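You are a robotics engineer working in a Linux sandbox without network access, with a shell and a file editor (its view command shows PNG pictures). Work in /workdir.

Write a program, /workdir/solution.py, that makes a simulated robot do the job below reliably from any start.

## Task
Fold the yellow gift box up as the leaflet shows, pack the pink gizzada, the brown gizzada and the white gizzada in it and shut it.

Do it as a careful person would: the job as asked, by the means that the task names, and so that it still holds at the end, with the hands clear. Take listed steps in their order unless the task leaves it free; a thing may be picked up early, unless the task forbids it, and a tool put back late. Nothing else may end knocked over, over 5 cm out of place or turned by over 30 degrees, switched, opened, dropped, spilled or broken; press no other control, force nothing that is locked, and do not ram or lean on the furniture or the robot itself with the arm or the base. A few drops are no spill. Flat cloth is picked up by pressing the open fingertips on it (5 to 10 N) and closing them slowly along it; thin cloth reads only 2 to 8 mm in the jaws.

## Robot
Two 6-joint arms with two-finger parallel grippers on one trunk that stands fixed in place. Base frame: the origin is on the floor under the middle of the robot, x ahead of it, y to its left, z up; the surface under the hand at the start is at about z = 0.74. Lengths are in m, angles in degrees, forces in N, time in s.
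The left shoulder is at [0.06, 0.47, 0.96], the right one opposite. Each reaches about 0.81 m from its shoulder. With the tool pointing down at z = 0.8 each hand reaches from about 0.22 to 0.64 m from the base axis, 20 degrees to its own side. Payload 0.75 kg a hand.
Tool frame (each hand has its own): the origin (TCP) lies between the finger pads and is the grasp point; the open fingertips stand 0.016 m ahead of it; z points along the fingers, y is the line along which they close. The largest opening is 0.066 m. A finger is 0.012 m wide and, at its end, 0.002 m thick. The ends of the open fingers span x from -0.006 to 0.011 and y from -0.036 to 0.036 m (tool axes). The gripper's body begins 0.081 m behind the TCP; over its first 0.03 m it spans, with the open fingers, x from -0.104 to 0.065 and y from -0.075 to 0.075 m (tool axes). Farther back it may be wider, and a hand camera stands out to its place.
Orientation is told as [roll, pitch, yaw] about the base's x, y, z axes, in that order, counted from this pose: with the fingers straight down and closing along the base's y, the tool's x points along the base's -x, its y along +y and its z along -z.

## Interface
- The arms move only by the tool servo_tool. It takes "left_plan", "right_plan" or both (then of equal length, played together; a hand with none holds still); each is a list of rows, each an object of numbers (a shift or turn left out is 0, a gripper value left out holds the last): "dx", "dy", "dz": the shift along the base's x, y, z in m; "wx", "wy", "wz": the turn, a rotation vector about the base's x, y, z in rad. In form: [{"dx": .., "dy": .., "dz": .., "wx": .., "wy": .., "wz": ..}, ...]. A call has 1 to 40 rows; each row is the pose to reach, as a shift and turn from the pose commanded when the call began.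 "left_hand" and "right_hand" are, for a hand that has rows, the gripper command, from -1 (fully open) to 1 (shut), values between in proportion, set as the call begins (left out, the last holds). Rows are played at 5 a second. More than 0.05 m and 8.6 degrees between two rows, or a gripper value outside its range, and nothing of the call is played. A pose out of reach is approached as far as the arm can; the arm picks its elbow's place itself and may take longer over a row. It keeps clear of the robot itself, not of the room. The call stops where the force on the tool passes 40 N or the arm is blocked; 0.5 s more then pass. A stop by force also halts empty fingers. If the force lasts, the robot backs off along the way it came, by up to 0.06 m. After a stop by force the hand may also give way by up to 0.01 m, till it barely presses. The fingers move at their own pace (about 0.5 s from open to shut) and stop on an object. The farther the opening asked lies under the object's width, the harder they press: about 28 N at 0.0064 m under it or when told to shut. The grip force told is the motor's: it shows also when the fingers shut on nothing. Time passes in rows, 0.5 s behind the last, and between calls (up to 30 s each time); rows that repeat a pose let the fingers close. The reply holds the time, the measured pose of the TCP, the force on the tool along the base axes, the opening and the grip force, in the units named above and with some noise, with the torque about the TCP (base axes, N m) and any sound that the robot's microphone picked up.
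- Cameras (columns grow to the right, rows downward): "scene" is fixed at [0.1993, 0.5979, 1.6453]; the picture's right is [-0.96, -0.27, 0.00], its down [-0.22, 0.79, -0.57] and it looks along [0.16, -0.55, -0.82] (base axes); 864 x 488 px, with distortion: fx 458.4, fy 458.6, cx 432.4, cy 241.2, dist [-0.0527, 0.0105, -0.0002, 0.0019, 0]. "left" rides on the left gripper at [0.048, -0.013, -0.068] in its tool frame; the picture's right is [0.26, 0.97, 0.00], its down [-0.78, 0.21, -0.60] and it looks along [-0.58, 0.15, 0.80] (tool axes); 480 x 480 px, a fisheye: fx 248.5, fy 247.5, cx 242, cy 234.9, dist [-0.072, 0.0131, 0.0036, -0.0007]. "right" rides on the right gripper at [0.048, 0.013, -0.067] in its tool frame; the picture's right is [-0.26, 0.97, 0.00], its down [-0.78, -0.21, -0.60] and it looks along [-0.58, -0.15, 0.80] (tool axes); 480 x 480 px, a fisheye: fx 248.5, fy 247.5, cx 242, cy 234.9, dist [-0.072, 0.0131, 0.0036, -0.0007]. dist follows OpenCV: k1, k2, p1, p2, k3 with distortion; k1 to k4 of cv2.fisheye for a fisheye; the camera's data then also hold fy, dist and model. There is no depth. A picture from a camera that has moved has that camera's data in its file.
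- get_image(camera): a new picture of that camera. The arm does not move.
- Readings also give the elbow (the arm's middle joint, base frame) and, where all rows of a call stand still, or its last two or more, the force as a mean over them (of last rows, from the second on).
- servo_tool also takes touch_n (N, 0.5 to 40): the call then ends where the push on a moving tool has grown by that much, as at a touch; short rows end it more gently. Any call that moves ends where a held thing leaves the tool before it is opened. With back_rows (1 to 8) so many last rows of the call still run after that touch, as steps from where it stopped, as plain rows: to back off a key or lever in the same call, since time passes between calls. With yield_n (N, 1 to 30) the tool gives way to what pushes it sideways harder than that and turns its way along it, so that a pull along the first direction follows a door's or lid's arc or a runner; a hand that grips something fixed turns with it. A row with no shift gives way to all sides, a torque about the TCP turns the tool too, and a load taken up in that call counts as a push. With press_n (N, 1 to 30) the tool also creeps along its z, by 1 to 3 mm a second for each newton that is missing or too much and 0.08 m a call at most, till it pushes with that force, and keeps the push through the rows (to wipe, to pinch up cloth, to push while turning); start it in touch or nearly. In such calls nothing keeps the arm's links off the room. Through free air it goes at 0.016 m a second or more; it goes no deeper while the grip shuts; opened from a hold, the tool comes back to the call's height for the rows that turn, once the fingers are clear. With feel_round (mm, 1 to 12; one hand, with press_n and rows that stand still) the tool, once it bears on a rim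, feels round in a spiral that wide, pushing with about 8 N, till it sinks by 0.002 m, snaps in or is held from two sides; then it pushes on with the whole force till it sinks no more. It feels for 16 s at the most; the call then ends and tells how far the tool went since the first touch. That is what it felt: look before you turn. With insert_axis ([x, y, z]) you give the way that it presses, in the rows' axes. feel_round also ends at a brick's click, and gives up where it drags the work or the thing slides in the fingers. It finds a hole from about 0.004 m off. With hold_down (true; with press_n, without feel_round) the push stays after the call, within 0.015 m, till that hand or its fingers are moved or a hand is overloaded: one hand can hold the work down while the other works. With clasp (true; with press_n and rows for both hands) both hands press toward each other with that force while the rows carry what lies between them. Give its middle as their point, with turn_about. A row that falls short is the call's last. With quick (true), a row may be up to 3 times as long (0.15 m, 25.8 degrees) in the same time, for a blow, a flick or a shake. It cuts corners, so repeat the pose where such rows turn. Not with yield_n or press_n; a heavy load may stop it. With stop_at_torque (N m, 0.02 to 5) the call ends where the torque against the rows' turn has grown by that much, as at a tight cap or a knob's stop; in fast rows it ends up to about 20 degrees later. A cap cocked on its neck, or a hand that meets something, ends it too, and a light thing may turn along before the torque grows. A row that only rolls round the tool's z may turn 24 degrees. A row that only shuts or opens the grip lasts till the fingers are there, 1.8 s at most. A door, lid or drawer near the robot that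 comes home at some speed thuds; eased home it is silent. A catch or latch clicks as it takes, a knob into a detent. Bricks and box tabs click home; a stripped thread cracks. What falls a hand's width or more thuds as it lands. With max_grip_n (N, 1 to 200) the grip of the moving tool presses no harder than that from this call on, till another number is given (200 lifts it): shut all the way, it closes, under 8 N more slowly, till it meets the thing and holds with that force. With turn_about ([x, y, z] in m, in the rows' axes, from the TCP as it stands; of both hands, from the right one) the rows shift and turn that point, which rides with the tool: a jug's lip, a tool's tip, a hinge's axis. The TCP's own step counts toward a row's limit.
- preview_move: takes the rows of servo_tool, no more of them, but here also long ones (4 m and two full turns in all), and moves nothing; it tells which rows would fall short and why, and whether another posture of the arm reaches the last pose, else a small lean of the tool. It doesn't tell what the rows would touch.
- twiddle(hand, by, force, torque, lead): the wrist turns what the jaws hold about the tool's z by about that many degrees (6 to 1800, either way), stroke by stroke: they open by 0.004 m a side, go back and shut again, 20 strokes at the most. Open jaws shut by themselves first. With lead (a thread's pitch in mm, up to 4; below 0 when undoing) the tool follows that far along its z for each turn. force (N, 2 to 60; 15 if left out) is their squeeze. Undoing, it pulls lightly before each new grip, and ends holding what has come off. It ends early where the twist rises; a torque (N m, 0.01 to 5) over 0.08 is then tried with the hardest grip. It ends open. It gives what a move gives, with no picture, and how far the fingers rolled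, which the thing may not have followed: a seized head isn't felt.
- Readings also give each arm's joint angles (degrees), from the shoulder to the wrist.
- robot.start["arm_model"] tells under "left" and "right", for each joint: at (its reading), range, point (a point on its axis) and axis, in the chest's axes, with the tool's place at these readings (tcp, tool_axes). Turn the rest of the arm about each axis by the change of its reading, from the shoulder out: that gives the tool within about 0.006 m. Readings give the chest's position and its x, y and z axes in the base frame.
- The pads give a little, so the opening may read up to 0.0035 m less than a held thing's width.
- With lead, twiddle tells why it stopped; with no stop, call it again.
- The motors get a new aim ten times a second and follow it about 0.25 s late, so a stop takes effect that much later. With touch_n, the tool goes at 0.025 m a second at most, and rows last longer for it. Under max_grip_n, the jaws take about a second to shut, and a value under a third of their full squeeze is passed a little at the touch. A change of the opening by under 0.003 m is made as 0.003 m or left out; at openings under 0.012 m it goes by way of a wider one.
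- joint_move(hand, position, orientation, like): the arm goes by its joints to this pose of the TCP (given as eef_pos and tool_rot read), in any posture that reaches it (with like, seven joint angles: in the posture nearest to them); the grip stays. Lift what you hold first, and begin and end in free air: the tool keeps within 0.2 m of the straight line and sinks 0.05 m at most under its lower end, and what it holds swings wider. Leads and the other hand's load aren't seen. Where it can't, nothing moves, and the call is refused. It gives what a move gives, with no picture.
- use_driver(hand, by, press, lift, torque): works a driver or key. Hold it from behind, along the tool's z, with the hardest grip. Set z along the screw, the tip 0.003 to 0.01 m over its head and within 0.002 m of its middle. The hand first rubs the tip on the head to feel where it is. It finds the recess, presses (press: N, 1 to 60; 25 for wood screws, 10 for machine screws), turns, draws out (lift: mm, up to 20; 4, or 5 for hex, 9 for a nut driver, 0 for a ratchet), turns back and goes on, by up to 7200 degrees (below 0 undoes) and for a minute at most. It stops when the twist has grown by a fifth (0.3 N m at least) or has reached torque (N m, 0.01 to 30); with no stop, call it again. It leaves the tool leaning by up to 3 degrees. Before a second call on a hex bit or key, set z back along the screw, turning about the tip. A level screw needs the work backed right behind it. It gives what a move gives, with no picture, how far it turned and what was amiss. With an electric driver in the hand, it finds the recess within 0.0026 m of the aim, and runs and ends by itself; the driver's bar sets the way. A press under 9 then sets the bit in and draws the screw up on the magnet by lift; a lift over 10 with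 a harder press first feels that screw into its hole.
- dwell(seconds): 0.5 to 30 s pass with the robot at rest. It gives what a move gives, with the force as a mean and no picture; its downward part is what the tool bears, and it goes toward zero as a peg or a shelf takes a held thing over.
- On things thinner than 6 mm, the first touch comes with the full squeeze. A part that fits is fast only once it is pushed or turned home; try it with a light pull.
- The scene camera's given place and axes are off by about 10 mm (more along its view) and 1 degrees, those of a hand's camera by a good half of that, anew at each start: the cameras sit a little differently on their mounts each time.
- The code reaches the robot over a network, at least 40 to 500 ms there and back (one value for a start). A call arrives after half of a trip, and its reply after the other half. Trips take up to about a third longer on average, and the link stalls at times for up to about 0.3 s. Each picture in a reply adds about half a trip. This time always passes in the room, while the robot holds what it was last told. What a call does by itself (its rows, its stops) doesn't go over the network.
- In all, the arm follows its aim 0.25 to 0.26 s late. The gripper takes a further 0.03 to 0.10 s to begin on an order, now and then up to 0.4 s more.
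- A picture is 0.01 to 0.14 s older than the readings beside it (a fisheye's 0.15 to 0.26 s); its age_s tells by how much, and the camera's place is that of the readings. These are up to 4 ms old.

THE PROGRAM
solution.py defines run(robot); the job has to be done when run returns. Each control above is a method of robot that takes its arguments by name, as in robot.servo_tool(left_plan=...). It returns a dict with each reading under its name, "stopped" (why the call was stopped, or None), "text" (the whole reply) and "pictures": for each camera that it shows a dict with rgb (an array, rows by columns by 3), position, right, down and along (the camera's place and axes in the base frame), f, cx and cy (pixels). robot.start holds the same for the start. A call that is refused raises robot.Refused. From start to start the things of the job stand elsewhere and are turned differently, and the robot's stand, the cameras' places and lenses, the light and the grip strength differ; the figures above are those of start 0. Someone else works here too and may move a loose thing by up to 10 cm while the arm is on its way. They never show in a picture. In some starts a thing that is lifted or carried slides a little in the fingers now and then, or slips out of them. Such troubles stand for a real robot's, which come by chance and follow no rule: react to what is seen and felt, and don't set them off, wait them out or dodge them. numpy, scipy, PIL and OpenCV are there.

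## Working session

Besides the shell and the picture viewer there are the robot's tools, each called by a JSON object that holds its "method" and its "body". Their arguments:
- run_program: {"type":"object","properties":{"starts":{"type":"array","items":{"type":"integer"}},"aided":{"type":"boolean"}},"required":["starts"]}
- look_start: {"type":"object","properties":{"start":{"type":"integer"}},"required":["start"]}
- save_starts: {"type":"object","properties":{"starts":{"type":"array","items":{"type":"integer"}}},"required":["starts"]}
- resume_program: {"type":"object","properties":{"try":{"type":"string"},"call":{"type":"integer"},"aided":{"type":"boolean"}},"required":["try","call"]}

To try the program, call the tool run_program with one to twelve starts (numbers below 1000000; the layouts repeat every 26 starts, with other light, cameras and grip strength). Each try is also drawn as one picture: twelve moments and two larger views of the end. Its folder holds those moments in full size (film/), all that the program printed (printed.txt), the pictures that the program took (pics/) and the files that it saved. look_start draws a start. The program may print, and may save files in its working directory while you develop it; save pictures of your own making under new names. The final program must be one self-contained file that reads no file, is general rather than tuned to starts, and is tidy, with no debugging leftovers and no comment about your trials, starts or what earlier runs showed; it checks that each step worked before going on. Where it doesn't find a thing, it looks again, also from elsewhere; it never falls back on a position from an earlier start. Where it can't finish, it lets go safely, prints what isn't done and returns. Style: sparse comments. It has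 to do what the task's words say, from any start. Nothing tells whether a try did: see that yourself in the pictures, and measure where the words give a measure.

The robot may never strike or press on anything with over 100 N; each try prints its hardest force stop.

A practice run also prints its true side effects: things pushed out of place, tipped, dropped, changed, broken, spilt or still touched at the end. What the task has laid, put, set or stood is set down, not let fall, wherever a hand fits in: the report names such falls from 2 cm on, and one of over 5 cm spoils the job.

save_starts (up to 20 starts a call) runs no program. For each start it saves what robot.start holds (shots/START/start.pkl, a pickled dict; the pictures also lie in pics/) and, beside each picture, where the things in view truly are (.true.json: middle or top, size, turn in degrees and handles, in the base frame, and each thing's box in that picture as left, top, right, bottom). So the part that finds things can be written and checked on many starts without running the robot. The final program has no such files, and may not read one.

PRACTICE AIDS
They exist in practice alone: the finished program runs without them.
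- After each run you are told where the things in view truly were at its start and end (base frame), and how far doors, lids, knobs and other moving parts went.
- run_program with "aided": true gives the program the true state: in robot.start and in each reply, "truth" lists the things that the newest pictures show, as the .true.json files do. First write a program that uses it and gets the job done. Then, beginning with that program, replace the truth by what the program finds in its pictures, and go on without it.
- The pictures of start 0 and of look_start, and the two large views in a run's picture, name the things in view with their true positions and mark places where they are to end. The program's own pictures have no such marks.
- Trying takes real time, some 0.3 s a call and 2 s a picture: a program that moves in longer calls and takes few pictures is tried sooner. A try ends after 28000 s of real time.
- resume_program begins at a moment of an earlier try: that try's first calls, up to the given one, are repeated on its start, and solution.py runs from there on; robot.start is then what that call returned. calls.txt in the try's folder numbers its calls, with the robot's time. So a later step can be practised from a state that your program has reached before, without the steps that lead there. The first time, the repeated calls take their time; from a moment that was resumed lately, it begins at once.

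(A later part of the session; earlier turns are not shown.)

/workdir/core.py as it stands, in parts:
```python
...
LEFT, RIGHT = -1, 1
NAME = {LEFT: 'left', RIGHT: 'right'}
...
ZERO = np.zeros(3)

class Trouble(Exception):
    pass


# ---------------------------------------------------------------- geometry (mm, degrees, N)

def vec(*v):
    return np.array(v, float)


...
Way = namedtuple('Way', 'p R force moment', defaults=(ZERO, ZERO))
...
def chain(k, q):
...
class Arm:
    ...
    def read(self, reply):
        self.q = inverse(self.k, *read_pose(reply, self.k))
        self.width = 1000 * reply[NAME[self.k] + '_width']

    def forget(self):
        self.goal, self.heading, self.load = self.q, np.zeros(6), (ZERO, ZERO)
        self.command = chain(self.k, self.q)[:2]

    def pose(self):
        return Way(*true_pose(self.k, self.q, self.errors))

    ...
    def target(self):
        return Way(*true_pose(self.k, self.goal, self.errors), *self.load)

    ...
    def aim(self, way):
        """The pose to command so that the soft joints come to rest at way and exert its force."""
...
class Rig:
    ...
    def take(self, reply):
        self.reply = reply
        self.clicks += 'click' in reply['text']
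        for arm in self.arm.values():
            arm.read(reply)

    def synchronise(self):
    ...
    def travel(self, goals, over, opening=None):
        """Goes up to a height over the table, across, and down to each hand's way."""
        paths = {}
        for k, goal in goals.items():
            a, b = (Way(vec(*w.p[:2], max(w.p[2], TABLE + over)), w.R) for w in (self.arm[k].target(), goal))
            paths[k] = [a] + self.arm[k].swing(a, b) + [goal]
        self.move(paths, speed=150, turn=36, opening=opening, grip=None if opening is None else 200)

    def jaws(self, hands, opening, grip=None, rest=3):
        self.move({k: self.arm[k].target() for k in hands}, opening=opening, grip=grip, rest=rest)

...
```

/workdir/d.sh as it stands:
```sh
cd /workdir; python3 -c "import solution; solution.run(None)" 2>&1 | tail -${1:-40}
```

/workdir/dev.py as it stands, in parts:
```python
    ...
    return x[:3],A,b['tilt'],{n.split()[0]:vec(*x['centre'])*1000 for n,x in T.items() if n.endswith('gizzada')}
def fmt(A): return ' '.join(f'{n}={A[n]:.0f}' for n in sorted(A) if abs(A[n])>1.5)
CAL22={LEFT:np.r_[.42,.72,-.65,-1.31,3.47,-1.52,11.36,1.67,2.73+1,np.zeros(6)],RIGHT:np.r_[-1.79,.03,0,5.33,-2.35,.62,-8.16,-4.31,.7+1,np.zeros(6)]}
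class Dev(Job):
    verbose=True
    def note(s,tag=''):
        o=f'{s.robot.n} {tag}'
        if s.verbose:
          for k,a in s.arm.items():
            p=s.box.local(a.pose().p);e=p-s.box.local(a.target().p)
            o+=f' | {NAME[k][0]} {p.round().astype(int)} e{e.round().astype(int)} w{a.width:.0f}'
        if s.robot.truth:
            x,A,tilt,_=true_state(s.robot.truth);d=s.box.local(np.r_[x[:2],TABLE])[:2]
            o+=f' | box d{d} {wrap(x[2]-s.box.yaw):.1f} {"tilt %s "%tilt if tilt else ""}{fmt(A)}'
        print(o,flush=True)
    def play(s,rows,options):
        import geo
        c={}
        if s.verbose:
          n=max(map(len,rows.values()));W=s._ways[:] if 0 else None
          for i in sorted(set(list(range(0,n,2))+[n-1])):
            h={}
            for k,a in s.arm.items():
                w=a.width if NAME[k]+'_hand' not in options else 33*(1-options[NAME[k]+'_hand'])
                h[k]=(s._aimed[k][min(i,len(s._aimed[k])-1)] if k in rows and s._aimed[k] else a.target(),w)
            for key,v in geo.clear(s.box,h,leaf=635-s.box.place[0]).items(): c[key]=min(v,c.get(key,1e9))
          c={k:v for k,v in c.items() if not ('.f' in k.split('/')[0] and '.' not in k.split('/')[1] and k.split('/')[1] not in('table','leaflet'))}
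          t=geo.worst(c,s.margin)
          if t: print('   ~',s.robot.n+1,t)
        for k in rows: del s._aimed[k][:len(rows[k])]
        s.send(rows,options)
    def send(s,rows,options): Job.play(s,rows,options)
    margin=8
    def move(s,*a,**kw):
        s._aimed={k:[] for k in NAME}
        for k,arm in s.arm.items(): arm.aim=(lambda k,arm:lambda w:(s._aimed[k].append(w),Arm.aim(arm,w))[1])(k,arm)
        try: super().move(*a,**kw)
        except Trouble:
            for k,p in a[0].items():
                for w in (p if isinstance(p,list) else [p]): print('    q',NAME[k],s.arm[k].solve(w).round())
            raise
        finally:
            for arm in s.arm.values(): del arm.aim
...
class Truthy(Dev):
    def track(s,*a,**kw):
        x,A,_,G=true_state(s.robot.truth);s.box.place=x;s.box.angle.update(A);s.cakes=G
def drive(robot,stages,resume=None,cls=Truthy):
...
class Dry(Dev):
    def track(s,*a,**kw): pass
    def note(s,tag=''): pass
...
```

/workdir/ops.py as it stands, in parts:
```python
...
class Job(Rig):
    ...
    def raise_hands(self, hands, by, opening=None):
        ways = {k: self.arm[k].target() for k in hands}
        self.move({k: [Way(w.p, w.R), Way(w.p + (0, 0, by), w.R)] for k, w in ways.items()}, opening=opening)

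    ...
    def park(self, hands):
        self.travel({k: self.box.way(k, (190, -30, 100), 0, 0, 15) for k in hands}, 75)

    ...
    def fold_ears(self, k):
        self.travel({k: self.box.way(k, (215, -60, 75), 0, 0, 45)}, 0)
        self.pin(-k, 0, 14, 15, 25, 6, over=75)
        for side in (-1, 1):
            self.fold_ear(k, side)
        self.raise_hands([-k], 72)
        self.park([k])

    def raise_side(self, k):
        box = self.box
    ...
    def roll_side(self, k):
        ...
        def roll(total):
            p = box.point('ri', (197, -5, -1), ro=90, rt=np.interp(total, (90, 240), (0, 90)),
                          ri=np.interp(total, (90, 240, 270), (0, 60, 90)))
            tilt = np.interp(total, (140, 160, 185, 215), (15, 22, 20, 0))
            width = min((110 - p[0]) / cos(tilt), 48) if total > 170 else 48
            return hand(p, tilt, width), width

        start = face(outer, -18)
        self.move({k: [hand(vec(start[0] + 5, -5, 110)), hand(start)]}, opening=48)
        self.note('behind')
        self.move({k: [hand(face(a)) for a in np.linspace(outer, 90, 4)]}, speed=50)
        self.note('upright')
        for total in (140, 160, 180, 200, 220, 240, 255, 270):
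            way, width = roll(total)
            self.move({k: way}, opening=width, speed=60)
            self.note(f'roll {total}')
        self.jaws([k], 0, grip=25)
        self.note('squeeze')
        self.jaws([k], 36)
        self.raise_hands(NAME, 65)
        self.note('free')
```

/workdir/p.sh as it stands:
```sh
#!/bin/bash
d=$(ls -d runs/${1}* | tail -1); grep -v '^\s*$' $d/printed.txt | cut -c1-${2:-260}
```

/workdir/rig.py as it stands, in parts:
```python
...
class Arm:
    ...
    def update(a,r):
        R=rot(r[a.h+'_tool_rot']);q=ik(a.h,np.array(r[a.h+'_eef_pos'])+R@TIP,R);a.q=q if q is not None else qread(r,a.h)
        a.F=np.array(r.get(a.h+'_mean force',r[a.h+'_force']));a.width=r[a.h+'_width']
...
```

```bash
cd /workdir && ./p.sh 036
```

```text
== done j.box.angle.update(rfe=90) call 95 t 223.1
100 B | l [ 5 16  5] e[-1  2  1] w0 | r [167  91  44] e[1 0 1] w0 | box d[-0.4  2.3] 2.0 B=74 F=74 lbe=87 lfe=92 rbe=84 rw=8
101 F | l [ 5 16  5] e[-1  2  1] w0 | r [165 -79  55] e[-1  1  0] w0 | box d[-0.2  2.2] 2.0 B=74 F=83 lbe=87 lfe=92 rbe=84 rw=8
== done walls call 103 t 243.5
   hover {1: np.float64(1.2)} {1: np.float64(2.1799121098174865)}
108 grip | l [-187  -26  100] e[-1  1 -1] w0 | r [183   4   3] e[ 2 -2  0] w60 | box d[ 1.4 -0.1] 0.0 B=75 F=83 L=-2 lbe=87 lfe=92 rbe=84 rw=8
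   ~ 110 R.rail/F=7
110 lift | l [-187  -26  100] e[-1  1 -1] w0 | r [179   7  17] e[3 1 1] w53 | box d[-1.1 -4.9] 2.2 B=75 F=86 L=-2 lbe=87 lfe=92 rbe=84 ri=22 rt=13 rw=8
113 free | l [-187  -26  101] e[-1  1 -1] w0 | r [185   7  36] e[0 1 1] w66 | box d[-9.2 -5.8] 1.2 B=74 F=83 lbe=87 lfe=92 rbe=84 ri=9 rw=8
== done j.track(),j.pry([RIGHT],152,0,90,-15,7,-30),j.track() call 113 t 264.5
   gap 7.673659139784924
117 under | l [-39   7   4] e[1 1 1] w0 | r [179  -6  10] e[ 2 -1  0] w66 | box d[0.9 0.1] -0.0 B=74 F=83 lbe=87 lfe=92 rbe=84 ri=7
118 lift 15 | l [-39   7   4] e[1 1 1] w0 | r [166  -6  45] e[-2 -1  1] w66 | box d[0.9 0.1] -0.1 B=74 F=83 lbe=87 lfe=92 rbe=84 ri=27 ro=5 rt=14 rw=8
119 lift 45 | l [-39   7   4] e[1 1 1] w0 | r [133  -6  82] e[-1 -1  1] w66 | box d[1.  0.1] -0.0 B=74 F=83 lbe=87 lfe=92 rbe=84 ri=31 ro=32 rt=16 rw=8
120 lift 90 | l [-39   7   4] e[1 1 1] w0 | r [65 -6 98] e[-1 -1  1] w66 | box d[1.  0.2] 0.0 B=74 F=83 lbe=87 lfe=92 rbe=88 ri=23 ro=85 rt=11 rw=8
121 over | l [-39   7   4] e[1 1 1] w0 | r [43 -6 81] e[-1 -1  2] w66 | box d[0.9 0.1] -0.1 B=74 F=83 lbe=87 lfe=92 rbe=92 ri=35 ro=91 rt=28 rw=8
122 free | l [-39   7   4] e[1 1 1] w0 | r [160  -5 109] e[2 0 0] w66 | box d[1.1 0.1] -0.0 B=74 F=83 lbe=87 lfe=92 rbe=84 ri=15 ro=45 rt=10 rw=8
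== done j.raise_side(RIGHT),j.box.angle.update(ro=50,rt=15,ri=10),j.track() call 122 t 282.7
123 behind | l [-40   7   4] e[1 1 1] w0 | r [201  -5  62] e[2 0 2] w48 | box d[-0.  0.] -0.0 B=74 F=83 lbe=87 lfe=92 rbe=84 ri=15 ro=45 rt=10
124 upright | l [-40   7   4] e[1 1 1] w0 | r [120  -6  82] e[ 2 -1  0] w48 | box d[-0.   0.1] 0.1 B=74 F=83 lbe=87 lfe=92 rbe=88 ri=17 ro=87 rt=13 rw=8
125 roll 140 | l [-40   7   4] e[1 1 1] w0 | r [105  -6  74] e[ 1 -1  1] w48 | box d[ 0. -0.] -0.0 B=74 F=83 lbe=87 lfe=92 rbe=92 ri=26 ro=91 rt=22 rw=8
126 roll 160 | l [-40   7   4] e[1 1 1] w0 | r [95 -5 63] e[0 0 3] w48 | box d[0. 0.] -0.0 B=74 F=83 lbe=87 lfe=92 rbe=94 ri=34 ro=91 rt=30 rw=8
127 roll 180 | l [-40   7   4] e[1 1 1] w0 | r [90 -5 52] e[1 0 3] w44 | box d[-0.  0.] -0.0 B=74 F=83 lbe=87 lfe=92 rbe=95 ri=37 ro=91 rt=45 rw=8
128 roll 200 | l [-40   7   4] e[1 1 1] w0 | r [89 -4 43] e[0 1 3] w41 | box d[-0.   0.1] -0.0 B=74 F=83 lbe=87 lfe=92 rbe=101 ri=41 ro=92 rt=60 rw=8
129 roll 220 | l [-40   7   4] e[1 1 1] w0 | r [90 -4 37] e[-2  1  5] w36 | box d[0. 0.] 0.0 B=74 F=82 lbe=87 lfe=92 rbe=101 ri=62 ro=92 rt=59 rw=8
  !! stopped in row 1 (right hand): the held thing left the tool; the commanded pose is now the measured one []
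    q right [  53.   42.   83.  -11.   54. -129.]
ve({k: way}, opening=width, speed=60)
    ~~~~~~~~~^^^^^^^^^^^^^^^^^^^^^^^^^^^^^^^^^^^
  File "/workdir/dev.py", line 73, in move
    try: super().move(*a,**kw)
         ~~~~~~~~~~~~^^^^^^^^^
  File "/workdir/core.py", line 217, in move
    self.play({k: x[i:i + 40] for k, x in rows.items()}, dict(options))
    ~~~~~~~~~^^^^^^^^^^^^^^^^^^^^^^^^^^^^^^^^^^^^^^^^^^^^^^^^^^^^^^^^^^
  File "/workdir/dev.py", line 67, in play
    s.send(rows,options)
    ~~~~~~^^^^^^^^^^^^^^
  File "/workdir/dev.py", line 68, in send
    def send(s,rows,options): Job.play(s,rows,options)
                              ~~~~~~~~^^^^^^^^^^^^^^^^
  File "/workdir/core.py", line 236, in play
    raise Trouble(f'a move was cut short ({self.reply["stopped"] or "out of reach"})')
core.Trouble: a move was cut short (stopped in row 1 (right hand): the held thing left the tool; the commanded pose is now the measured one)
130 exc | l [-41   7   5] e[1 1 2] w0 | r [95 -2 28] e[0 0 0] w27 | box d[0.1 0. ] -0.0 B=74 F=82 lbe=87 lfe=92 rbe=96 ri=93 ro=91 rt=50 rw=8
```

```bash
cd /workdir && python3 - <<'E'
s=open('core.py').read()
s=s.replace("""class Trouble(Exception):
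    pass
""","""class Trouble(Exception):
    pass


class Slipped(Trouble):
    pass
""")
s=s.replace("""            raise Trouble(f'a move was cut short ({self.reply["stopped"] or "out of reach"})')""","""            why = self.reply['stopped'] or 'out of reach'
            raise (Slipped if 'left the tool' in why else Trouble)(f'a move was cut short ({why})')""")
open('core.py','w').write(s)
s=open('ops.py').read()
i=s.index('        for total in (140, 160, 180, 200')
s=s[:i]+'''        def go(totals):
            for total in totals:
                way, width = roll(total)
                try:
                    self.move({k: way}, opening=width, speed=60)
                except Slipped:
                    self.move({k: way}, opening=width, speed=60)
                self.note(f'roll {total}')
        go((140, 160, 180))
        self.hold_walls(-k)
        go((200, 220, 240, 255, 270))
        self.jaws([k], 0, grip=25)
        self.note('squeeze')
        w = self.arm[k].target()
        self.move({k: Way(w.p - (0, 0, 3), w.R, vec(0, 0, -12))}, rest=3)
        self.note('down')
        self.move({k: Way(w.p, w.R)})
        self.jaws([k], 36)
        self.note('open')
        self.raise_hands([k], 65)
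        self.raise_hands([-k], 35)
        self.note('free')

    def hold_walls(self, k):
        def way(z, press=0):
            return self.box.way(k, (104, 9, z), 0, 17, 15, force=(0, 0, -press), corner=False)
        self.travel({k: way(66)}, 70, opening=34)
        self.move({k: [way(48), way(41, 4), way(40, 10)]}, speed=25, rest=2)
        self.note('walls')
'''
open('ops.py','w').write(s)
s=open('dev.py').read()
s=s.replace("        except Trouble:\n            for k,p","        except Slipped: raise\n        except Trouble:\n            for k,p")
open('dev.py','w').write(s)
E
cat > solution.py <<'E'
import sys; sys.path.insert(0,'/workdir')
from dev import *
def run(robot): drive(robot,['j.roll_side(RIGHT),j.track()','j.park(NAME),j.note()'],resume=('036_start22',122))
E
./d.sh
```

```text
== dry j.roll_side(RIGHT),j.track() 140
== dry j.park(NAME),j.note() 141
```

{"method": "resume_program", "body": {"try": "runs/036_start22", "call": 122, "aided": true}}

```text
start 22: the program ran to its end; ended at 314 s after 20 calls; force stops 0; side effects: none; picture: runs/037_start22/film.png
truly, at the start (base frame, m): yellow gift box middle [0.337, -0.035, 0.741], turned -88.0 degrees; pink gizzada middle [0.285, 0.345, 0.749], turned -114.0 degrees; yellow gift box inside top [0.341, -0.035, 0.743], turned -88.0 degrees; brown gizzada middle [0.434, 0.212, 0.749], turned -131.0 degrees; white gizzada middle [0.42, -0.29, 0.749], turned 139.0 degrees; yellow gift box right outer wall middle [0.341, -0.167, 0.741], turned to -0.0 degrees (shut 90.0, open 0.0); yellow gift box right front ear middle [0.267, -0.165, 0.741], turned to -0.0 degrees (shut 90.0, open 0.0); yellow gift box right wall top middle [0.342, -0.195, 0.741], turned to 0.0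 degrees (shut 90.0, open 0.0); yellow gift box left inner wall middle [0.33, 0.151, 0.741], turned to 0.0 degrees (shut 90.0, open 0.0); yellow gift box right inner wall middle [0.343, -0.221, 0.741], turned to 0.0 degrees (shut 90.0, open 0.0); yellow gift box left wall top middle [0.331, 0.125, 0.741], turned to 0.0 degrees (shut 90.0, open 0.0); yellow gift box right back ear middle [0.415, -0.159, 0.741], turned to 0.0 degrees (shut 90.0, open 0.0); yellow gift box front wall middle [0.261, -0.038, 0.741], turned to 0.0 degrees (shut 90.0, open 0.0); yellow gift box left back ear middle [0.406, 0.095, 0.741], turned to 0.0 degrees (shut 90.0, open 0.0); yellow gift box left outer wall middle [0.332, 0.098, 0.741], turned to -0.0 degrees (shut 90.0, open 0.0); yellow gift box back wall middle [0.412, -0.032, 0.741], turned to -0.0 degrees (shut 90.0, open 0.0)
truly, at the end (base frame, m): yellow gift box middle [0.379, 0.011, 0.741], turned -82.0 degrees; pink gizzada middle [0.285, 0.345, 0.749], turned -114.0 degrees; yellow gift box inside top [0.383, 0.011, 0.743], turned -82.0 degrees; brown gizzada middle [0.455, 0.217, 0.749], turned -125.0 degrees; white gizzada middle [0.42, -0.29, 0.749], turned 139.0 degrees; yellow gift box right inner wall middle [0.396, -0.108, 0.798], turned to 65.5 degrees (shut 90.0, open 0.0); yellow gift box right wall top middle [0.399, -0.127, 0.782], turned to 32.3 degrees (shut 90.0, open 0.0); yellow gift box left lid wing middle [0.438, 0.134, 0.838], turned to 0.0 degrees (shut 90.0, open 0.0); yellow gift box left front ear middle [0.333, 0.111, 0.767], turned to 87.4 degrees (shut 90.0, open 0.0); yellow gift box right lid wing middle [0.467, -0.092, 0.838], turned to 8.2 degrees (shut 90.0, open 0.0); yellow gift box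 left inner wall middle [0.353, 0.195, 0.743], turned to 0.1 degrees (shut 90.0, open 0.0); yellow gift box right outer wall middle [0.397, -0.112, 0.76], turned to 50.7 degrees (shut 90.0, open 0.0); yellow gift box left wall top middle [0.357, 0.169, 0.742], turned to 0.2 degrees (shut 90.0, open 0.0); yellow gift box right front ear middle [0.362, -0.097, 0.767], turned to 91.5 degrees (shut 90.0, open 0.0); yellow gift box left back ear middle [0.4, 0.127, 0.768], turned to 69.9 degrees (shut 90.0, open 0.0); yellow gift box left outer wall middle [0.361, 0.142, 0.742], turned to 0.7 degrees (shut 90.0, open 0.0)
truly, parts that move: yellow gift box right outer wall turns from 90 (shut) to 0 (open) degrees: -0 at the start, -0.1 to 91.1 on the way, 50.7 at the end; yellow gift box right front ear turns from 90 (shut) to 0 (open) degrees: -0 at the start, -0 to 102.9 on the way, 91.5 at the end; yellow gift box right wall top turns from 90 (shut) to 0 (open) degrees: 0 at the start, 0 to 32.3 on the way, 32.3 at the end; yellow gift box left inner wall turns from 90 (shut) to 0 (open) degrees: 0 at the start, 0 to 0.1 on the way, 0.1 at the end; yellow gift box right inner wall turns from 90 (shut) to 0 (open) degrees: 0 at the start, 0 to 116.3 on the way, 65.5 at the end; yellow gift box left wall top turns from 90 (shut) to 0 (open) degrees: 0 at the start, 0 to 0.2 on the way, 0.2 at the end; yellow gift box right back ear turns from 90 (shut) to 0 (open) degrees: 0 at the start, 0 to 95.1 on the way, 84.5 at the end; yellow gift box front wall turns from 90 (shut) to 0 (open) degrees: 0 at the start, 0 to 83.2 on the way, 83 at the end
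```

```bash
cd /workdir && ./p.sh 037
```

```text
123 behind | l [-40   6   4] e[1 1 1] w0 | r [201  -6  62] e[ 1 -1  2] w48 | box d[-0.1  0. ] 0.0 B=74 F=83 lbe=87 lfe=92 rbe=84 rfe=92 ri=15 ro=45 rt=10
124 upright | l [-40   6   4] e[1 1 1] w0 | r [119  -6  82] e[ 2 -1  1] w48 | box d[-0.   0.1] 0.0 B=74 F=83 lbe=87 lfe=92 rbe=88 rfe=92 ri=17 ro=87 rt=13 rw=8
125 roll 140 | l [-40   6   4] e[1 1 1] w0 | r [105  -6  74] e[ 1 -1  1] w48 | box d[ 0. -0.] -0.0 B=74 F=83 lbe=87 lfe=92 rbe=92 rfe=92 ri=26 ro=91 rt=22 rw=8
126 roll 160 | l [-40   6   4] e[1 1 1] w0 | r [94 -4 63] e[-1  1  4] w48 | box d[-0.  0.] 0.0 B=74 F=83 lbe=87 lfe=92 rbe=94 rfe=97 ri=34 ro=91 rt=30 rw=8
127 roll 180 | l [-40   6   4] e[1 1 1] w0 | r [90 -4 52] e[0 1 3] w44 | box d[-0.  0.] 0.0 B=74 F=83 lbe=87 lfe=92 rbe=95 rfe=95 ri=38 ro=91 rt=45 rw=8
129 walls | l [-108    7   31] e[-4 -2 -9] w33 | r [86 -6 52] e[-4 -1  4] w44 | box d[-8.7 -6.3] 3.3 B=74 F=93 lbe=74 lfe=89 rbe=88 rfe=92 ri=36 ro=86 rt=51 rw=8
130 roll 200 | l [-108    7   32] e[-4 -2 -8] w33 | r [87 -5 45] e[-3  0  5] w41 | box d[-8.7 -6.4] 3.4 B=74 F=93 lbe=74 lfe=88 rbe=87 rfe=92 ri=39 ro=84 rt=66 rw=8
131 roll 220 | l [-108    7   32] e[-4 -2 -8] w33 | r [88 -5 37] e[-4  0  5] w36 | box d[-8.7 -6.4] 3.4 B=74 F=92 lbe=74 lfe=88 rbe=88 rfe=92 ri=71 ro=86 rt=57 rw=8
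  !! stopped in row 1 (right hand): the held thing left the tool; the commanded pose is now the measured one []
133 roll 240 | l [-109    7   32] e[-5 -2 -8] w34 | r [90 -4 29] e[-6  1  7] w27 | box d[-7.5 -6.8] 3.7 B=74 F=91 lbe=69 lfe=87 rbe=89 rfe=92 ri=92 ro=88 rt=54 rw=8
134 roll 255 | l [-109    7   32] e[-5 -2 -8] w34 | r [92 -3 29] e[-8  2 11] w21 | box d[-8.2 -6.8] 3.7 B=74 F=91 lbe=70 lfe=88 rbe=89 rfe=92 ri=103 ro=89 rt=48 rw=8
135 roll 270 | l [-109    7   32] e[-5 -2 -8] w34 | r [95 -3 29] e[-10   2  13] w18 | box d[-6.  -6.2] 3.8 B=75 F=90 lbe=66 lfe=86 rbe=89 rfe=92 ri=110 ro=89 rt=48 rw=8
136 squeeze | l [-109    7   32] e[-5 -2 -8] w34 | r [96 -3 29] e[-9  2 13] w18 | box d[-5.1 -6.1] 3.8 B=75 F=90 lbe=65 lfe=85 rbe=89 rfe=92 ri=113 ro=89 rt=46 rw=8
137 down | l [-109    7   32] e[-5 -2 -8] w34 | r [97 -3 28] e[-8  2 16] w16 | box d[-5.1 -5.9] 3.7 B=76 F=89 lbe=64 lfe=85 rbe=89 rfe=92 ri=114 ro=89 rt=46 rw=8
139 open | l [-109    7   32] e[-5 -2 -8] w34 | r [100  -4  29] e[-5  1 13] w36 | box d[-1.8 -6.1] 3.5 B=77 F=88 lbe=58 lfe=83 rbe=89 rfe=92 ri=99 ro=88 rt=47 rw=8
141 free | l [-94  17  86] e[10  8 11] w34 | r [100  -1  92] e[-5  4 12] w36 | box d[-5.7 -4.7] 4.9 B=76 F=83 lbe=70 lfe=87 rbe=84 rfe=92 ri=66 ro=51 rt=32 rw=8
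== done j.roll_side(RIGHT),j.track() call 141 t 311.0
142  | l [-176  -23  112] e[ 8  7 10] w34 | r [180 -24 113] e[-4  6 11] w36 | box d[0.  0.1] -0.0 B=76 F=83 lbe=70 lfe=87 rbe=84 rfe=92 ri=66 ro=51 rt=32 rw=8
== done j.park(NAME),j.note() call 142 t 314.4
```

```bash
cd /workdir && python3 - <<'E'
s=open('core.py').read()
s=s.replace("""        self.goal, self.heading, self.load = self.q, np.zeros(6), (ZERO, ZERO)
        self.command = chain(self.k, self.q)[:2]
""","""        self.goal, self.heading = self.q, np.zeros(6)
        self.command = self.aim(self.pose())
""")
s=s.replace("""            for k in rows:
                self.arm[k].forget()
""","""            for arm in self.arm.values():
                arm.forget()
""")
open('core.py','w').write(s)
s=open('ops.py').read()
s=s.replace("""        go((140, 160, 180))
        self.hold_walls(-k)
        go((200, 220, 240, 255, 270))
""","""        go((140, 160, 180, 200, 215, 226, 236, 245, 254, 262, 270))
""")
i=s.index('    def hold_walls(')
s=s[:i]+'''    def hold_walls(self, k):
        """Draws the front and back walls upright by the top edges of their ears and holds the box down."""
        def way(x, z, press=0):
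            return self.box.way(k, (x, 0, z), 0, 0, 60, force=(0, 0, -press))
        self.travel({k: way(120, 70)}, 75, opening=64)
        self.move({k: [way(88, 58), way(88, 49), way(88, 47, 9)]}, speed=40, rest=2)
        self.note('on')
        self.move({k: way(88, 44, 10)}, opening=30, grip=7.5, rest=8)
        self.note('walls')
'''
open('ops.py','w').write(s)
s=open('dev.py').read()
s=s.replace("w{a.width:.0f}'","w{a.width:.0f} g{s.reply[NAME[k]+\"_finger_force\"]:.0f}'")
open('dev.py','w').write(s)
E
cat > solution.py <<'E'
import sys; sys.path.insert(0,'/workdir')
from dev import *
def run(robot): drive(robot,['j.hold_walls(LEFT),j.track()','j.roll_side(RIGHT),j.track()','j.park(NAME),j.note()'],resume=('036_start22',122))
E
./d.sh
```

```text
== dry j.hold_walls(LEFT),j.track() 125
== dry j.roll_side(RIGHT),j.track() 144
== dry j.park(NAME),j.note() 145
```

{"method": "resume_program", "body": {"try": "runs/036_start22", "call": 122, "aided": true}}

```text
start 22: the program ran to its end; ended at 321 s after 23 calls; force stops 0; side effects: none; picture: runs/038_start22/film.png
truly, at the start (base frame, m): yellow gift box middle [0.337, -0.035, 0.741], turned -88.0 degrees; pink gizzada middle [0.285, 0.345, 0.749], turned -114.0 degrees; yellow gift box inside top [0.341, -0.035, 0.743], turned -88.0 degrees; brown gizzada middle [0.434, 0.212, 0.749], turned -131.0 degrees; white gizzada middle [0.42, -0.29, 0.749], turned 139.0 degrees; yellow gift box right outer wall middle [0.341, -0.167, 0.741], turned to -0.0 degrees (shut 90.0, open 0.0); yellow gift box right front ear middle [0.267, -0.165, 0.741], turned to -0.0 degrees (shut 90.0, open 0.0); yellow gift box right wall top middle [0.342, -0.195, 0.741], turned to 0.0 degrees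 (shut 90.0, open 0.0); yellow gift box left inner wall middle [0.33, 0.151, 0.741], turned to 0.0 degrees (shut 90.0, open 0.0); yellow gift box right inner wall middle [0.343, -0.221, 0.741], turned to 0.0 degrees (shut 90.0, open 0.0); yellow gift box left wall top middle [0.331, 0.125, 0.741], turned to 0.0 degrees (shut 90.0, open 0.0); yellow gift box right back ear middle [0.415, -0.159, 0.741], turned to 0.0 degrees (shut 90.0, open 0.0); yellow gift box front wall middle [0.261, -0.038, 0.741], turned to 0.0 degrees (shut 90.0, open 0.0); yellow gift box left back ear middle [0.406, 0.095, 0.741], turned to 0.0 degrees (shut 90.0, open 0.0); yellow gift box left outer wall middle [0.332, 0.098, 0.741], turned to -0.0 degrees (shut 90.0, open 0.0); yellow gift box back wall middle [0.412, -0.032, 0.741], turned to -0.0 degrees (shut 90.0, open 0.0)
truly, at the end (base frame, m): yellow gift box middle [0.37, 0.034, 0.741], turned -93.0 degrees; pink gizzada middle [0.285, 0.345, 0.749], turned -114.0 degrees; yellow gift box inside top [0.374, 0.033, 0.743], turned -93.0 degrees; brown gizzada middle [0.455, 0.217, 0.749], turned -125.0 degrees; white gizzada middle [0.42, -0.29, 0.749], turned 139.0 degrees; yellow gift box right wall top middle [0.362, -0.104, 0.783], turned to 36.8 degrees (shut 90.0, open 0.0); yellow gift box right inner wall middle [0.363, -0.083, 0.795], turned to 67.5 degrees (shut 90.0, open 0.0); yellow gift box left inner wall middle [0.381, 0.22, 0.743], turned to 0.0 degrees (shut 90.0, open 0.0); yellow gift box left front ear middle [0.344, 0.143, 0.767], turned to 84.3 degrees (shut 90.0, open 0.0); yellow gift box left wall top middle [0.379, 0.193, 0.742], turned to 0.0 degrees (shut 90.0, open 0.0); yellow gift box right outer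 wall middle [0.362, -0.089, 0.761], turned to 51.9 degrees (shut 90.0, open 0.0); yellow gift box right lid wing middle [0.43, -0.084, 0.839], turned to 8.2 degrees (shut 90.0, open 0.0); yellow gift box right front ear middle [0.331, -0.069, 0.767], turned to 89.5 degrees (shut 90.0, open 0.0); yellow gift box left lid wing middle [0.446, 0.143, 0.839], turned to -1.5 degrees (shut 90.0, open 0.0); yellow gift box left outer wall middle [0.378, 0.166, 0.742], turned to 1.0 degrees (shut 90.0, open 0.0); yellow gift box left back ear middle [0.411, 0.141, 0.768], turned to 77.2 degrees (shut 90.0, open 0.0)
truly, parts that move: yellow gift box right outer wall turns from 90 (shut) to 0 (open) degrees: -0 at the start, -0 to 91.4 on the way, 51.9 at the end; yellow gift box right front ear turns from 90 (shut) to 0 (open) degrees: -0 at the start, -0 to 100 on the way, 89.5 at the end; yellow gift box right wall top turns from 90 (shut) to 0 (open) degrees: 0 at the start, 0 to 70.3 on the way, 36.8 at the end; yellow gift box left inner wall turns from 90 (shut) to 0 (open) degrees: 0 at the start, 0 to 0 on the way, 0 at the end; yellow gift box right inner wall turns from 90 (shut) to 0 (open) degrees: 0 at the start, 0 to 117 on the way, 67.5 at the end; yellow gift box left wall top turns from 90 (shut) to 0 (open) degrees: 0 at the start, 0 to 0 on the way, 0 at the end; yellow gift box right back ear turns from 90 (shut) to 0 (open) degrees: 0 at the start, 0 to 98.4 on the way, 84.5 at the end; yellow gift box front wall turns from 90 (shut) to 0 (open) degrees: 0 at the start, 0 to 83.2 on the way, 82.9 at the end
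```

```bash
cd /workdir && ./p.sh 038
```

```text
124 on | l [-89  -2  43] e[-4 -2 -9] w64 g0 | r [160  -6 109] e[ 3 -1  0] w66 g0 | box d[-24.9  -7.8] -0.3 B=73 F=83 lbe=87 lfe=92 ri=15 ro=44 rt=10 rw=8
125 walls | l [-87  -1  41] e[-2 -1 -8] w32 g0 | r [160  -6 109] e[ 3 -1  0] w66 g0 | box d[-28.1 -13.7] -3.7 B=78 F=83 L=-3 lbe=83 lfe=90 lw=-8 ri=15 ro=43 rt=10 rw=8
== done j.hold_walls(LEFT),j.track() call 125 t 292.1
   ~ 126 L.rail/lw=2
126 behind | l [-59  10  41] e[-2  0 -8] w32 g1 | r [200  -6  59] e[-1 -1  1] w48 g0 | box d[-0.  0.] -0.0 B=78 F=83 L=-3 lbe=84 lfe=90 lw=-8 rfe=92 ri=15 ro=44 rt=10
   ~ 127 L.rail/lw=2
127 upright | l [-59  10  41] e[-2  0 -8] w32 g1 | r [119  -6  81] e[ 1 -1 -1] w48 g0 | box d[-0.4 -1. ] -0.5 B=78 F=83 L=-3 lbe=84 lfe=90 lw=-7 rbe=89 rfe=92 ri=17 ro=87 rt=13 rw=8
   ~ 128 L.rail/lw=2
128 roll 140 | l [-59   9  41] e[-2  0 -8] w32 g0 | r [104  -5  73] e[1 0 0] w48 g0 | box d[-0.5 -1.1] -0.6 B=78 F=83 L=-3 lbe=84 lfe=90 lw=-7 rbe=91 rfe=92 ri=26 ro=91 rt=22 rw=8
   ~ 129 L.rail/lw=2
129 roll 160 | l [-59   9  41] e[-2  0 -8] w32 g0 | r [94 -6 62] e[-1 -1  2] w48 g0 | box d[-1.  -2.1] -1.1 B=78 F=83 L=-3 lbe=85 lfe=90 lw=-7 rbe=92 rfe=94 ri=34 ro=91 rt=32 rw=8
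   ~ 130 L.rail/lw=2
130 roll 180 | l [-59   9  41] e[-2 -1 -8] w32 g0 | r [90 -5 50] e[1 0 2] w44 g0 | box d[-1. -2.] -1.1 B=78 F=83 L=-3 lbe=85 lfe=90 lw=-7 rbe=92 rfe=93 ri=39 ro=91 rt=47 rw=8
   ~ 131 L.rail/lw=2
131 roll 200 | l [-59   9  41] e[-2 -1 -9] w31 g0 | r [88 -5 43] e[-1  0  3] w41 g0 | box d[-1. -2.] -1.1 B=79 F=83 L=-3 lbe=85 lfe=90 lw=-8 rbe=95 rfe=97 ri=42 ro=91 rt=61 rw=8
   ~ 132 L.rail/lw=2
132 roll 215 | l [-59   9  41] e[-2 -1 -9] w31 g0 | r [89 -4 38] e[-2  1  4] w38 g0 | box d[-1.  -2.1] -1.1 B=79 F=83 L=-3 lbe=85 lfe=90 lw=-8 rbe=96 rfe=95 ri=50 ro=91 rt=68 rw=8
   ~ 133 L.rail/lw=2
133 roll 226 | l [-59   9  41] e[-2 -1 -9] w31 g1 | r [91 -4 33] e[-2  1  5] w34 g1 | box d[-1.1 -1.9] -1.2 B=79 F=83 L=-3 lbe=85 lfe=90 lw=-8 rbe=98 rfe=100 ri=57 ro=91 rt=70 rw=8
   ~ 134 L.rail/lw=2
134 roll 236 | l [-60   8  40] e[-2 -2 -9] w31 g0 | r [93 -3 26] e[-2  2  3] w28 g1 | box d[-3.2 -0.9] -1.6 B=79 F=83 L=-3 lbe=85 lfe=90 lw=-6 rbe=92 rfe=92 ri=77 ro=89 rt=69 rw=8
   ~ 135 L.rail/lw=2
135 roll 245 | l [-60   8  40] e[-2 -2 -9] w31 g1 | r [94 -3 23] e[-3  2  3] w24 g1 | box d[-3.5 -0.6] -1.6 B=79 F=83 L=-3 lbe=85 lfe=90 lw=-6 rbe=91 rfe=92 ri=86 ro=89 rt=68 rw=8
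   ~ 136 L.rail/lw=2
136 roll 254 | l [-60   8  40] e[ -2  -2 -10] w31 g0 | r [96 -3 20] e[-4  2  3] w22 g0 | box d[-4.6 -0.1] -1.8 B=79 F=83 L=-2 lbe=85 lfe=90 lw=-5 rbe=89 rfe=90 ri=95 ro=89 rt=66 rw=8
   ~ 137 L.rail/lw=2
137 roll 262 | l [-59   7  39] e[ -1  -3 -10] w31 g0 | r [98 -4 20] e[-4  1  3] w16 g2 | box d[-3.8 -0.3] -2.3 B=80 F=83 L=-2 lbe=84 lfe=90 lw=-4 rbe=89 rfe=90 ri=102 ro=89 rt=66 rw=8
   ~ 138 L.rail/lw=2
138 roll 270 | l [-59   6  39] e[ -2  -4 -11] w31 g0 | r [101  -4  20] e[-4  1  4] w11 g2 | box d[-3.3  0.4] -2.6 B=80 F=83 lbe=82 lfe=90 lw=-3 rbe=90 rfe=90 ri=113 ro=90 rt=63 rw=8
   ~ 139 L.rail/lw=2
139 squeeze | l [-59   5  38] e[ -1  -5 -11] w31 g0 | r [103  -4  20] e[-2  1  4] w8 g24 | box d[-2.1  0.2] -2.5 B=81 F=83 lbe=80 lfe=89 lw=-4 rbe=90 rfe=90 ri=117 ro=90 rt=63 rw=8
   ~ 140 L.rail/lw=2
140 down | l [-59   5  38] e[ -1  -5 -12] w31 g0 | r [103  -4  20] e[-2  1  7] w8 g24 | box d[-2.   0.3] -2.3 B=81 F=83 lbe=80 lfe=88 lw=-4 rbe=90 rfe=90 ri=117 ro=90 rt=63 rw=8
   ~ 141 L.rail/lw=2
   ~ 142 L.rail/lw=2
142 open | l [-59   5  38] e[ -1  -5 -11] w31 g0 | r [104  -4  20] e[0 1 4] w36 g1 | box d[-1.5  0.2] -2.3 B=81 F=83 lbe=80 lfe=88 lw=-4 rbe=89 rfe=90 ri=103 ro=88 rt=56 rw=8
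   ~ 143 L.rail/lw=2
   ~ 144 L.rail/lw=2
144 free | l [-56   7  83] e[ 2 -3 -1] w31 g0 | r [105  -4  83] e[1 1 2] w36 g0 | box d[-1.2  0.5] -2.9 B=80 F=83 lbe=77 lfe=84 rbe=84 rfe=90 ri=68 ro=52 rt=37 rw=8
== done j.roll_side(RIGHT),j.track() call 144 t 317.5
145  | l [-184  -28  100] e[ 0  2 -1] w31 g0 | r [183 -30 104] e[-1  0  2] w36 g0 | box d[ 0.1 -0. ] 0.0 B=80 F=83 lbe=77 lfe=84 rbe=84 rfe=90 ri=68 ro=52 rt=37 rw=8
== done j.park(NAME),j.note() call 145 t 321.0
```

```bash
cd /workdir && python3 - <<'E'
s=open('dev.py').read()
s=s.replace("""          c={k:v for k,v in c.items() if not (""","""          c={k:v for k,v in c.items() if s.free and v<4 and not k.endswith('floor') or not (""")
s=s.replace("""    margin=8
""","""    margin=8;free=False
    def travel(s,*a,**kw):
        s.free=True
        try: super().travel(*a,**kw)
        finally: del s.free
""")
s=s.replace("for i in sorted(set(list(range(0,n,2))+[n-1])):","for i in sorted(set(list(range(0,n,1 if s.free else 2))+[n-1])):")
s=s.replace("""          if t: print('   ~',s.robot.n+1,t)""","""          if t and t!=Dev.last: print('   ~',s.robot.n+1,t)
          Dev.last=t""").replace("    verbose=True\n","    verbose=True;last=''\n")
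s=s.replace("        if s.verbose:\n          for k,a in s.arm.items():\n","        if s.verbose:\n          for k,a in s.arm.items():\n            sig=(tuple(a.goal),round(a.width/3))\n            if SEEN.get(k)==sig: continue\n            SEEN[k]=sig\n")
s=s.replace("class Dev(Job):","SEEN={};OLD={}\nclass Dev(Job):")
s=s.replace("""{fmt(A)}'
""","""{fmt({n:v for n,v in A.items() if abs(v-OLD.get(n,0))>1.2 or not tag})}';OLD.update({n:v for n,v in A.items() if abs(v-OLD.get(n,0))>1.2})
""")
s=s.replace("""for n in sorted(A) if abs(A[n])>1.5)""","""for n in sorted(A) if abs(A[n])>.5 or abs(OLD.get(n,0))>1)""")
open('dev.py','w').write(s)
E
./d.sh
```

```text
   ~ 123 L.f-/lfe=-4 L.f-/lbe=-4 L.f+/lw=3 L.rail/T=8
== dry j.hold_walls(LEFT),j.track() 125
== dry j.roll_side(RIGHT),j.track() 144
   ~ 145 R.f+/ri=2
== dry j.park(NAME),j.note() 145
```

```bash
cd /workdir && python3 - <<'E'
s=open('ops.py').read()
s=s.replace("""        self.travel({k: way(120, 70)}, 75, opening=64)
        self.move({k: [way(88, 58), way(88, 49), way(88, 47, 9)]}, speed=40, rest=2)""","""        self.park([k])
        self.travel({k: way(150, 70)}, 0, opening=64)
        self.move({k: [way(88, 60), way(88, 49), way(88, 47, 9)]}, speed=50, rest=2)""")
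s=s.replace("(190, -30, 100), 0, 0, 15) for k in hands}, 75)","(190, -45, 100), 0, 0, 15) for k in hands}, 90)")
open('ops.py','w').write(s)
E
./d.sh
```

```text
== dry j.hold_walls(LEFT),j.track() 126
== dry j.roll_side(RIGHT),j.track() 145
== dry j.park(NAME),j.note() 146
```

{"method": "resume_program", "body": {"try": "runs/036_start22", "call": 122, "aided": true}}

```text
start 22: the program ran to its end; ended at 324 s after 24 calls; force stops 0; side effects: none; picture: runs/039_start22/film.png
truly, at the start (base frame, m): yellow gift box middle [0.337, -0.035, 0.741], turned -88.0 degrees; pink gizzada middle [0.285, 0.345, 0.749], turned -114.0 degrees; yellow gift box inside top [0.341, -0.035, 0.743], turned -88.0 degrees; brown gizzada middle [0.434, 0.212, 0.749], turned -131.0 degrees; white gizzada middle [0.42, -0.29, 0.749], turned 139.0 degrees; yellow gift box right outer wall middle [0.341, -0.167, 0.741], turned to -0.0 degrees (shut 90.0, open 0.0); yellow gift box right front ear middle [0.267, -0.165, 0.741], turned to -0.0 degrees (shut 90.0, open 0.0); yellow gift box right wall top middle [0.342, -0.195, 0.741], turned to 0.0 degrees (shut 90.0, open 0.0); yellow gift box left inner wall middle [0.33, 0.151, 0.741], turned to 0.0 degrees (shut 90.0, open 0.0); yellow gift box right inner wall middle [0.343, -0.221, 0.741], turned to 0.0 degrees (shut 90.0, open 0.0); yellow gift box left wall top middle [0.331, 0.125, 0.741], turned to 0.0 degrees (shut 90.0, open 0.0); yellow gift box right back ear middle [0.415, -0.159, 0.741], turned to 0.0 degrees (shut 90.0, open 0.0); yellow gift box front wall middle [0.261, -0.038, 0.741], turned to 0.0 degrees (shut 90.0, open 0.0); yellow gift box left back ear middle [0.406,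 0.095, 0.741], turned to 0.0 degrees (shut 90.0, open 0.0); yellow gift box left outer wall middle [0.332, 0.098, 0.741], turned to -0.0 degrees (shut 90.0, open 0.0); yellow gift box back wall middle [0.412, -0.032, 0.741], turned to -0.0 degrees (shut 90.0, open 0.0)
truly, at the end (base frame, m): yellow gift box middle [0.382, 0.01, 0.741], turned -88.0 degrees; pink gizzada middle [0.285, 0.345, 0.749], turned -114.0 degrees; yellow gift box inside top [0.386, 0.01, 0.743], turned -88.0 degrees; brown gizzada middle [0.455, 0.217, 0.749], turned -125.0 degrees; white gizzada middle [0.42, -0.29, 0.749], turned 139.0 degrees; yellow gift box right wall top middle [0.387, -0.128, 0.783], turned to 36.0 degrees (shut 90.0, open 0.0); yellow gift box right inner wall middle [0.386, -0.107, 0.796], turned to 66.7 degrees (shut 90.0, open 0.0); yellow gift box right front ear middle [0.354, -0.096, 0.767], turned to 89.7 degrees (shut 90.0, open 0.0); yellow gift box left inner wall middle [0.376, 0.196, 0.743], turned to 0.0 degrees (shut 90.0, open 0.0); yellow gift box left front ear middle [0.346, 0.113, 0.767], turned to 92.1 degrees (shut 90.0, open 0.0); yellow gift box right outer wall middle [0.386, -0.113, 0.761], turned to 51.9 degrees (shut 90.0, open 0.0); yellow gift box left wall top middle [0.377, 0.17, 0.742], turned to 0.0 degrees (shut 90.0, open 0.0); yellow gift box right lid wing middle [0.451, -0.102, 0.84], turned to 8.2 degrees (shut 90.0, open 0.0); yellow gift box left outer wall middle [0.378, 0.142, 0.742], turned to 0.9 degrees (shut 90.0, open 0.0); yellow gift box left lid wing middle [0.445, 0.126, 0.839], turned to 0.0 degrees (shut 90.0, open 0.0); yellow gift box right back ear middle [0.419, -0.096, 0.767], turned to 84.5 degrees (shut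 90.0, open 0.0)
truly, parts that move: yellow gift box right outer wall turns from 90 (shut) to 0 (open) degrees: -0 at the start, -0 to 90.6 on the way, 51.9 at the end; yellow gift box right front ear turns from 90 (shut) to 0 (open) degrees: -0 at the start, -0 to 92.6 on the way, 89.7 at the end; yellow gift box right wall top turns from 90 (shut) to 0 (open) degrees: 0 at the start, 0 to 65.5 on the way, 36 at the end; yellow gift box left inner wall turns from 90 (shut) to 0 (open) degrees: 0 at the start, 0 to 0 on the way, 0 at the end; yellow gift box right inner wall turns from 90 (shut) to 0 (open) degrees: 0 at the start, 0 to 115.6 on the way, 66.7 at the end; yellow gift box left wall top turns from 90 (shut) to 0 (open) degrees: 0 at the start, 0 to 0 on the way, 0 at the end; yellow gift box right back ear turns from 90 (shut) to 0 (open) degrees: 0 at the start, 0 to 90.7 on the way, 84.5 at the end; yellow gift box front wall turns from 90 (shut) to 0 (open) degrees: 0 at the start, 0 to 92.8 on the way, 92.7 at the end
```

```bash
cd /workdir && ./p.sh 039
```

```text
125 on | l [-86  -1  49] e[-1 -1 -3] w64 g0 | r [160  -6 109] e[ 3 -1  0] w66 g0 | box d[-3.9 -3.4] 0.0 B=74 F=83 lbe=89 lfe=92 ri=15 ro=44 rt=10 rw=8
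126 walls | l [-84  -4  45] e[ 1 -4 -5] w30 g2 | box d[-3.4 -0.9] -0.2 B=81 F=93 lbe=87
== done j.hold_walls(LEFT),j.track() call 126 t 294.6
127 behind | r [200  -6  61] e[ 0 -1  2] w48 g0 | box d[ 0.1 -0.1] -0.0 lo=1 rfe=92
128 upright | r [120  -6  81] e[ 3 -1  0] w48 g0 | box d[ 0.2 -0.1] -0.0 rbe=89 ri=17 ro=87 rt=13
129 roll 140 | r [106  -5  73] e[2 0 0] w48 g0 | box d[0.1 0. ] -0.0 L=-1 rbe=90 ri=26 ro=91 rt=22
130 roll 160 | r [94 -3 62] e[-1  2  3] w48 g0 | box d[0.1 0.1] 0.0 ri=34 rt=31
131 roll 180 | r [91 -4 51] e[1 1 2] w44 g0 | box d[0.1 0.1] 0.0 ri=36 rt=48
132 roll 200 | r [90 -3 43] e[0 2 3] w41 g0 | box d[0.1 0.1] -0.0 ri=40 rt=63
133 roll 215 | r [90 -2 39] e[-1  3  5] w38 g0 | box d[0.1 0.1] 0.0 ri=52 rt=65
134 roll 226 | r [92 -2 32] e[-1  3  4] w34 g0 | box d[0.1 0.1] 0.1 ri=65
135 roll 236 | r [95 -3 25] e[0 2 2] w30 g0 | box d[-0.9  0.4] -0.0 lfe=94 ri=80
136 roll 245 | r [96 -2 23] e[-2  3  3] w25 g1 | box d[-0.9  0.4] -0.0 ri=86
137 roll 254 | r [98 -2 20] e[-2  3  2] w20 g1 | box d[-2.6  0.7] -0.0 lfe=95 rbe=89 ri=99 ro=89
138 roll 262 | r [100  -3  18] e[-2  2  2] w14 g1 | box d[-2.5  0.7] -0.0 rfe=90 ri=107
139 roll 270 | r [103  -3  18] e[-2  2  2] w9 g2 | box d[-2.4  0.5] -0.1 ri=115
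140 squeeze | r [103  -5  17] e[-2  0  2] w8 g25 | box d[-1.9 -0.2] -0.5 
141 down | r [103  -5  18] e[-1  0  5] w8 g25 | box d[-2.  -0.2] -0.5 
143 open | r [104  -6  18] e[-1 -1  2] w36 g1 | box d[-1.4 -0.7] -0.9 ri=102 rt=56
145 free | l [-79  -2  84] e[ 3 -3 -1] w30 g0 | r [106  -6  81] e[ 1 -1  0] w36 g0 | box d[-1.3 -1. ] -1.0 F=83 lfe=92 rbe=84 ri=67 ro=52 rt=36
== done j.roll_side(RIGHT),j.track() call 145 t 320.3
146  | l [-184  -44  102] e[0 1 1] w30 g0 | r [183 -45 101] e[-1  0  0] w36 g0 | box d[0. 0.] -0.0 B=82 F=83 L=-1 lbe=87 lfe=92 lo=1 rbe=84 rfe=90 ri=67 ro=52 rt=36 rw=8
== done j.park(NAME),j.note() call 146 t 323.9
```

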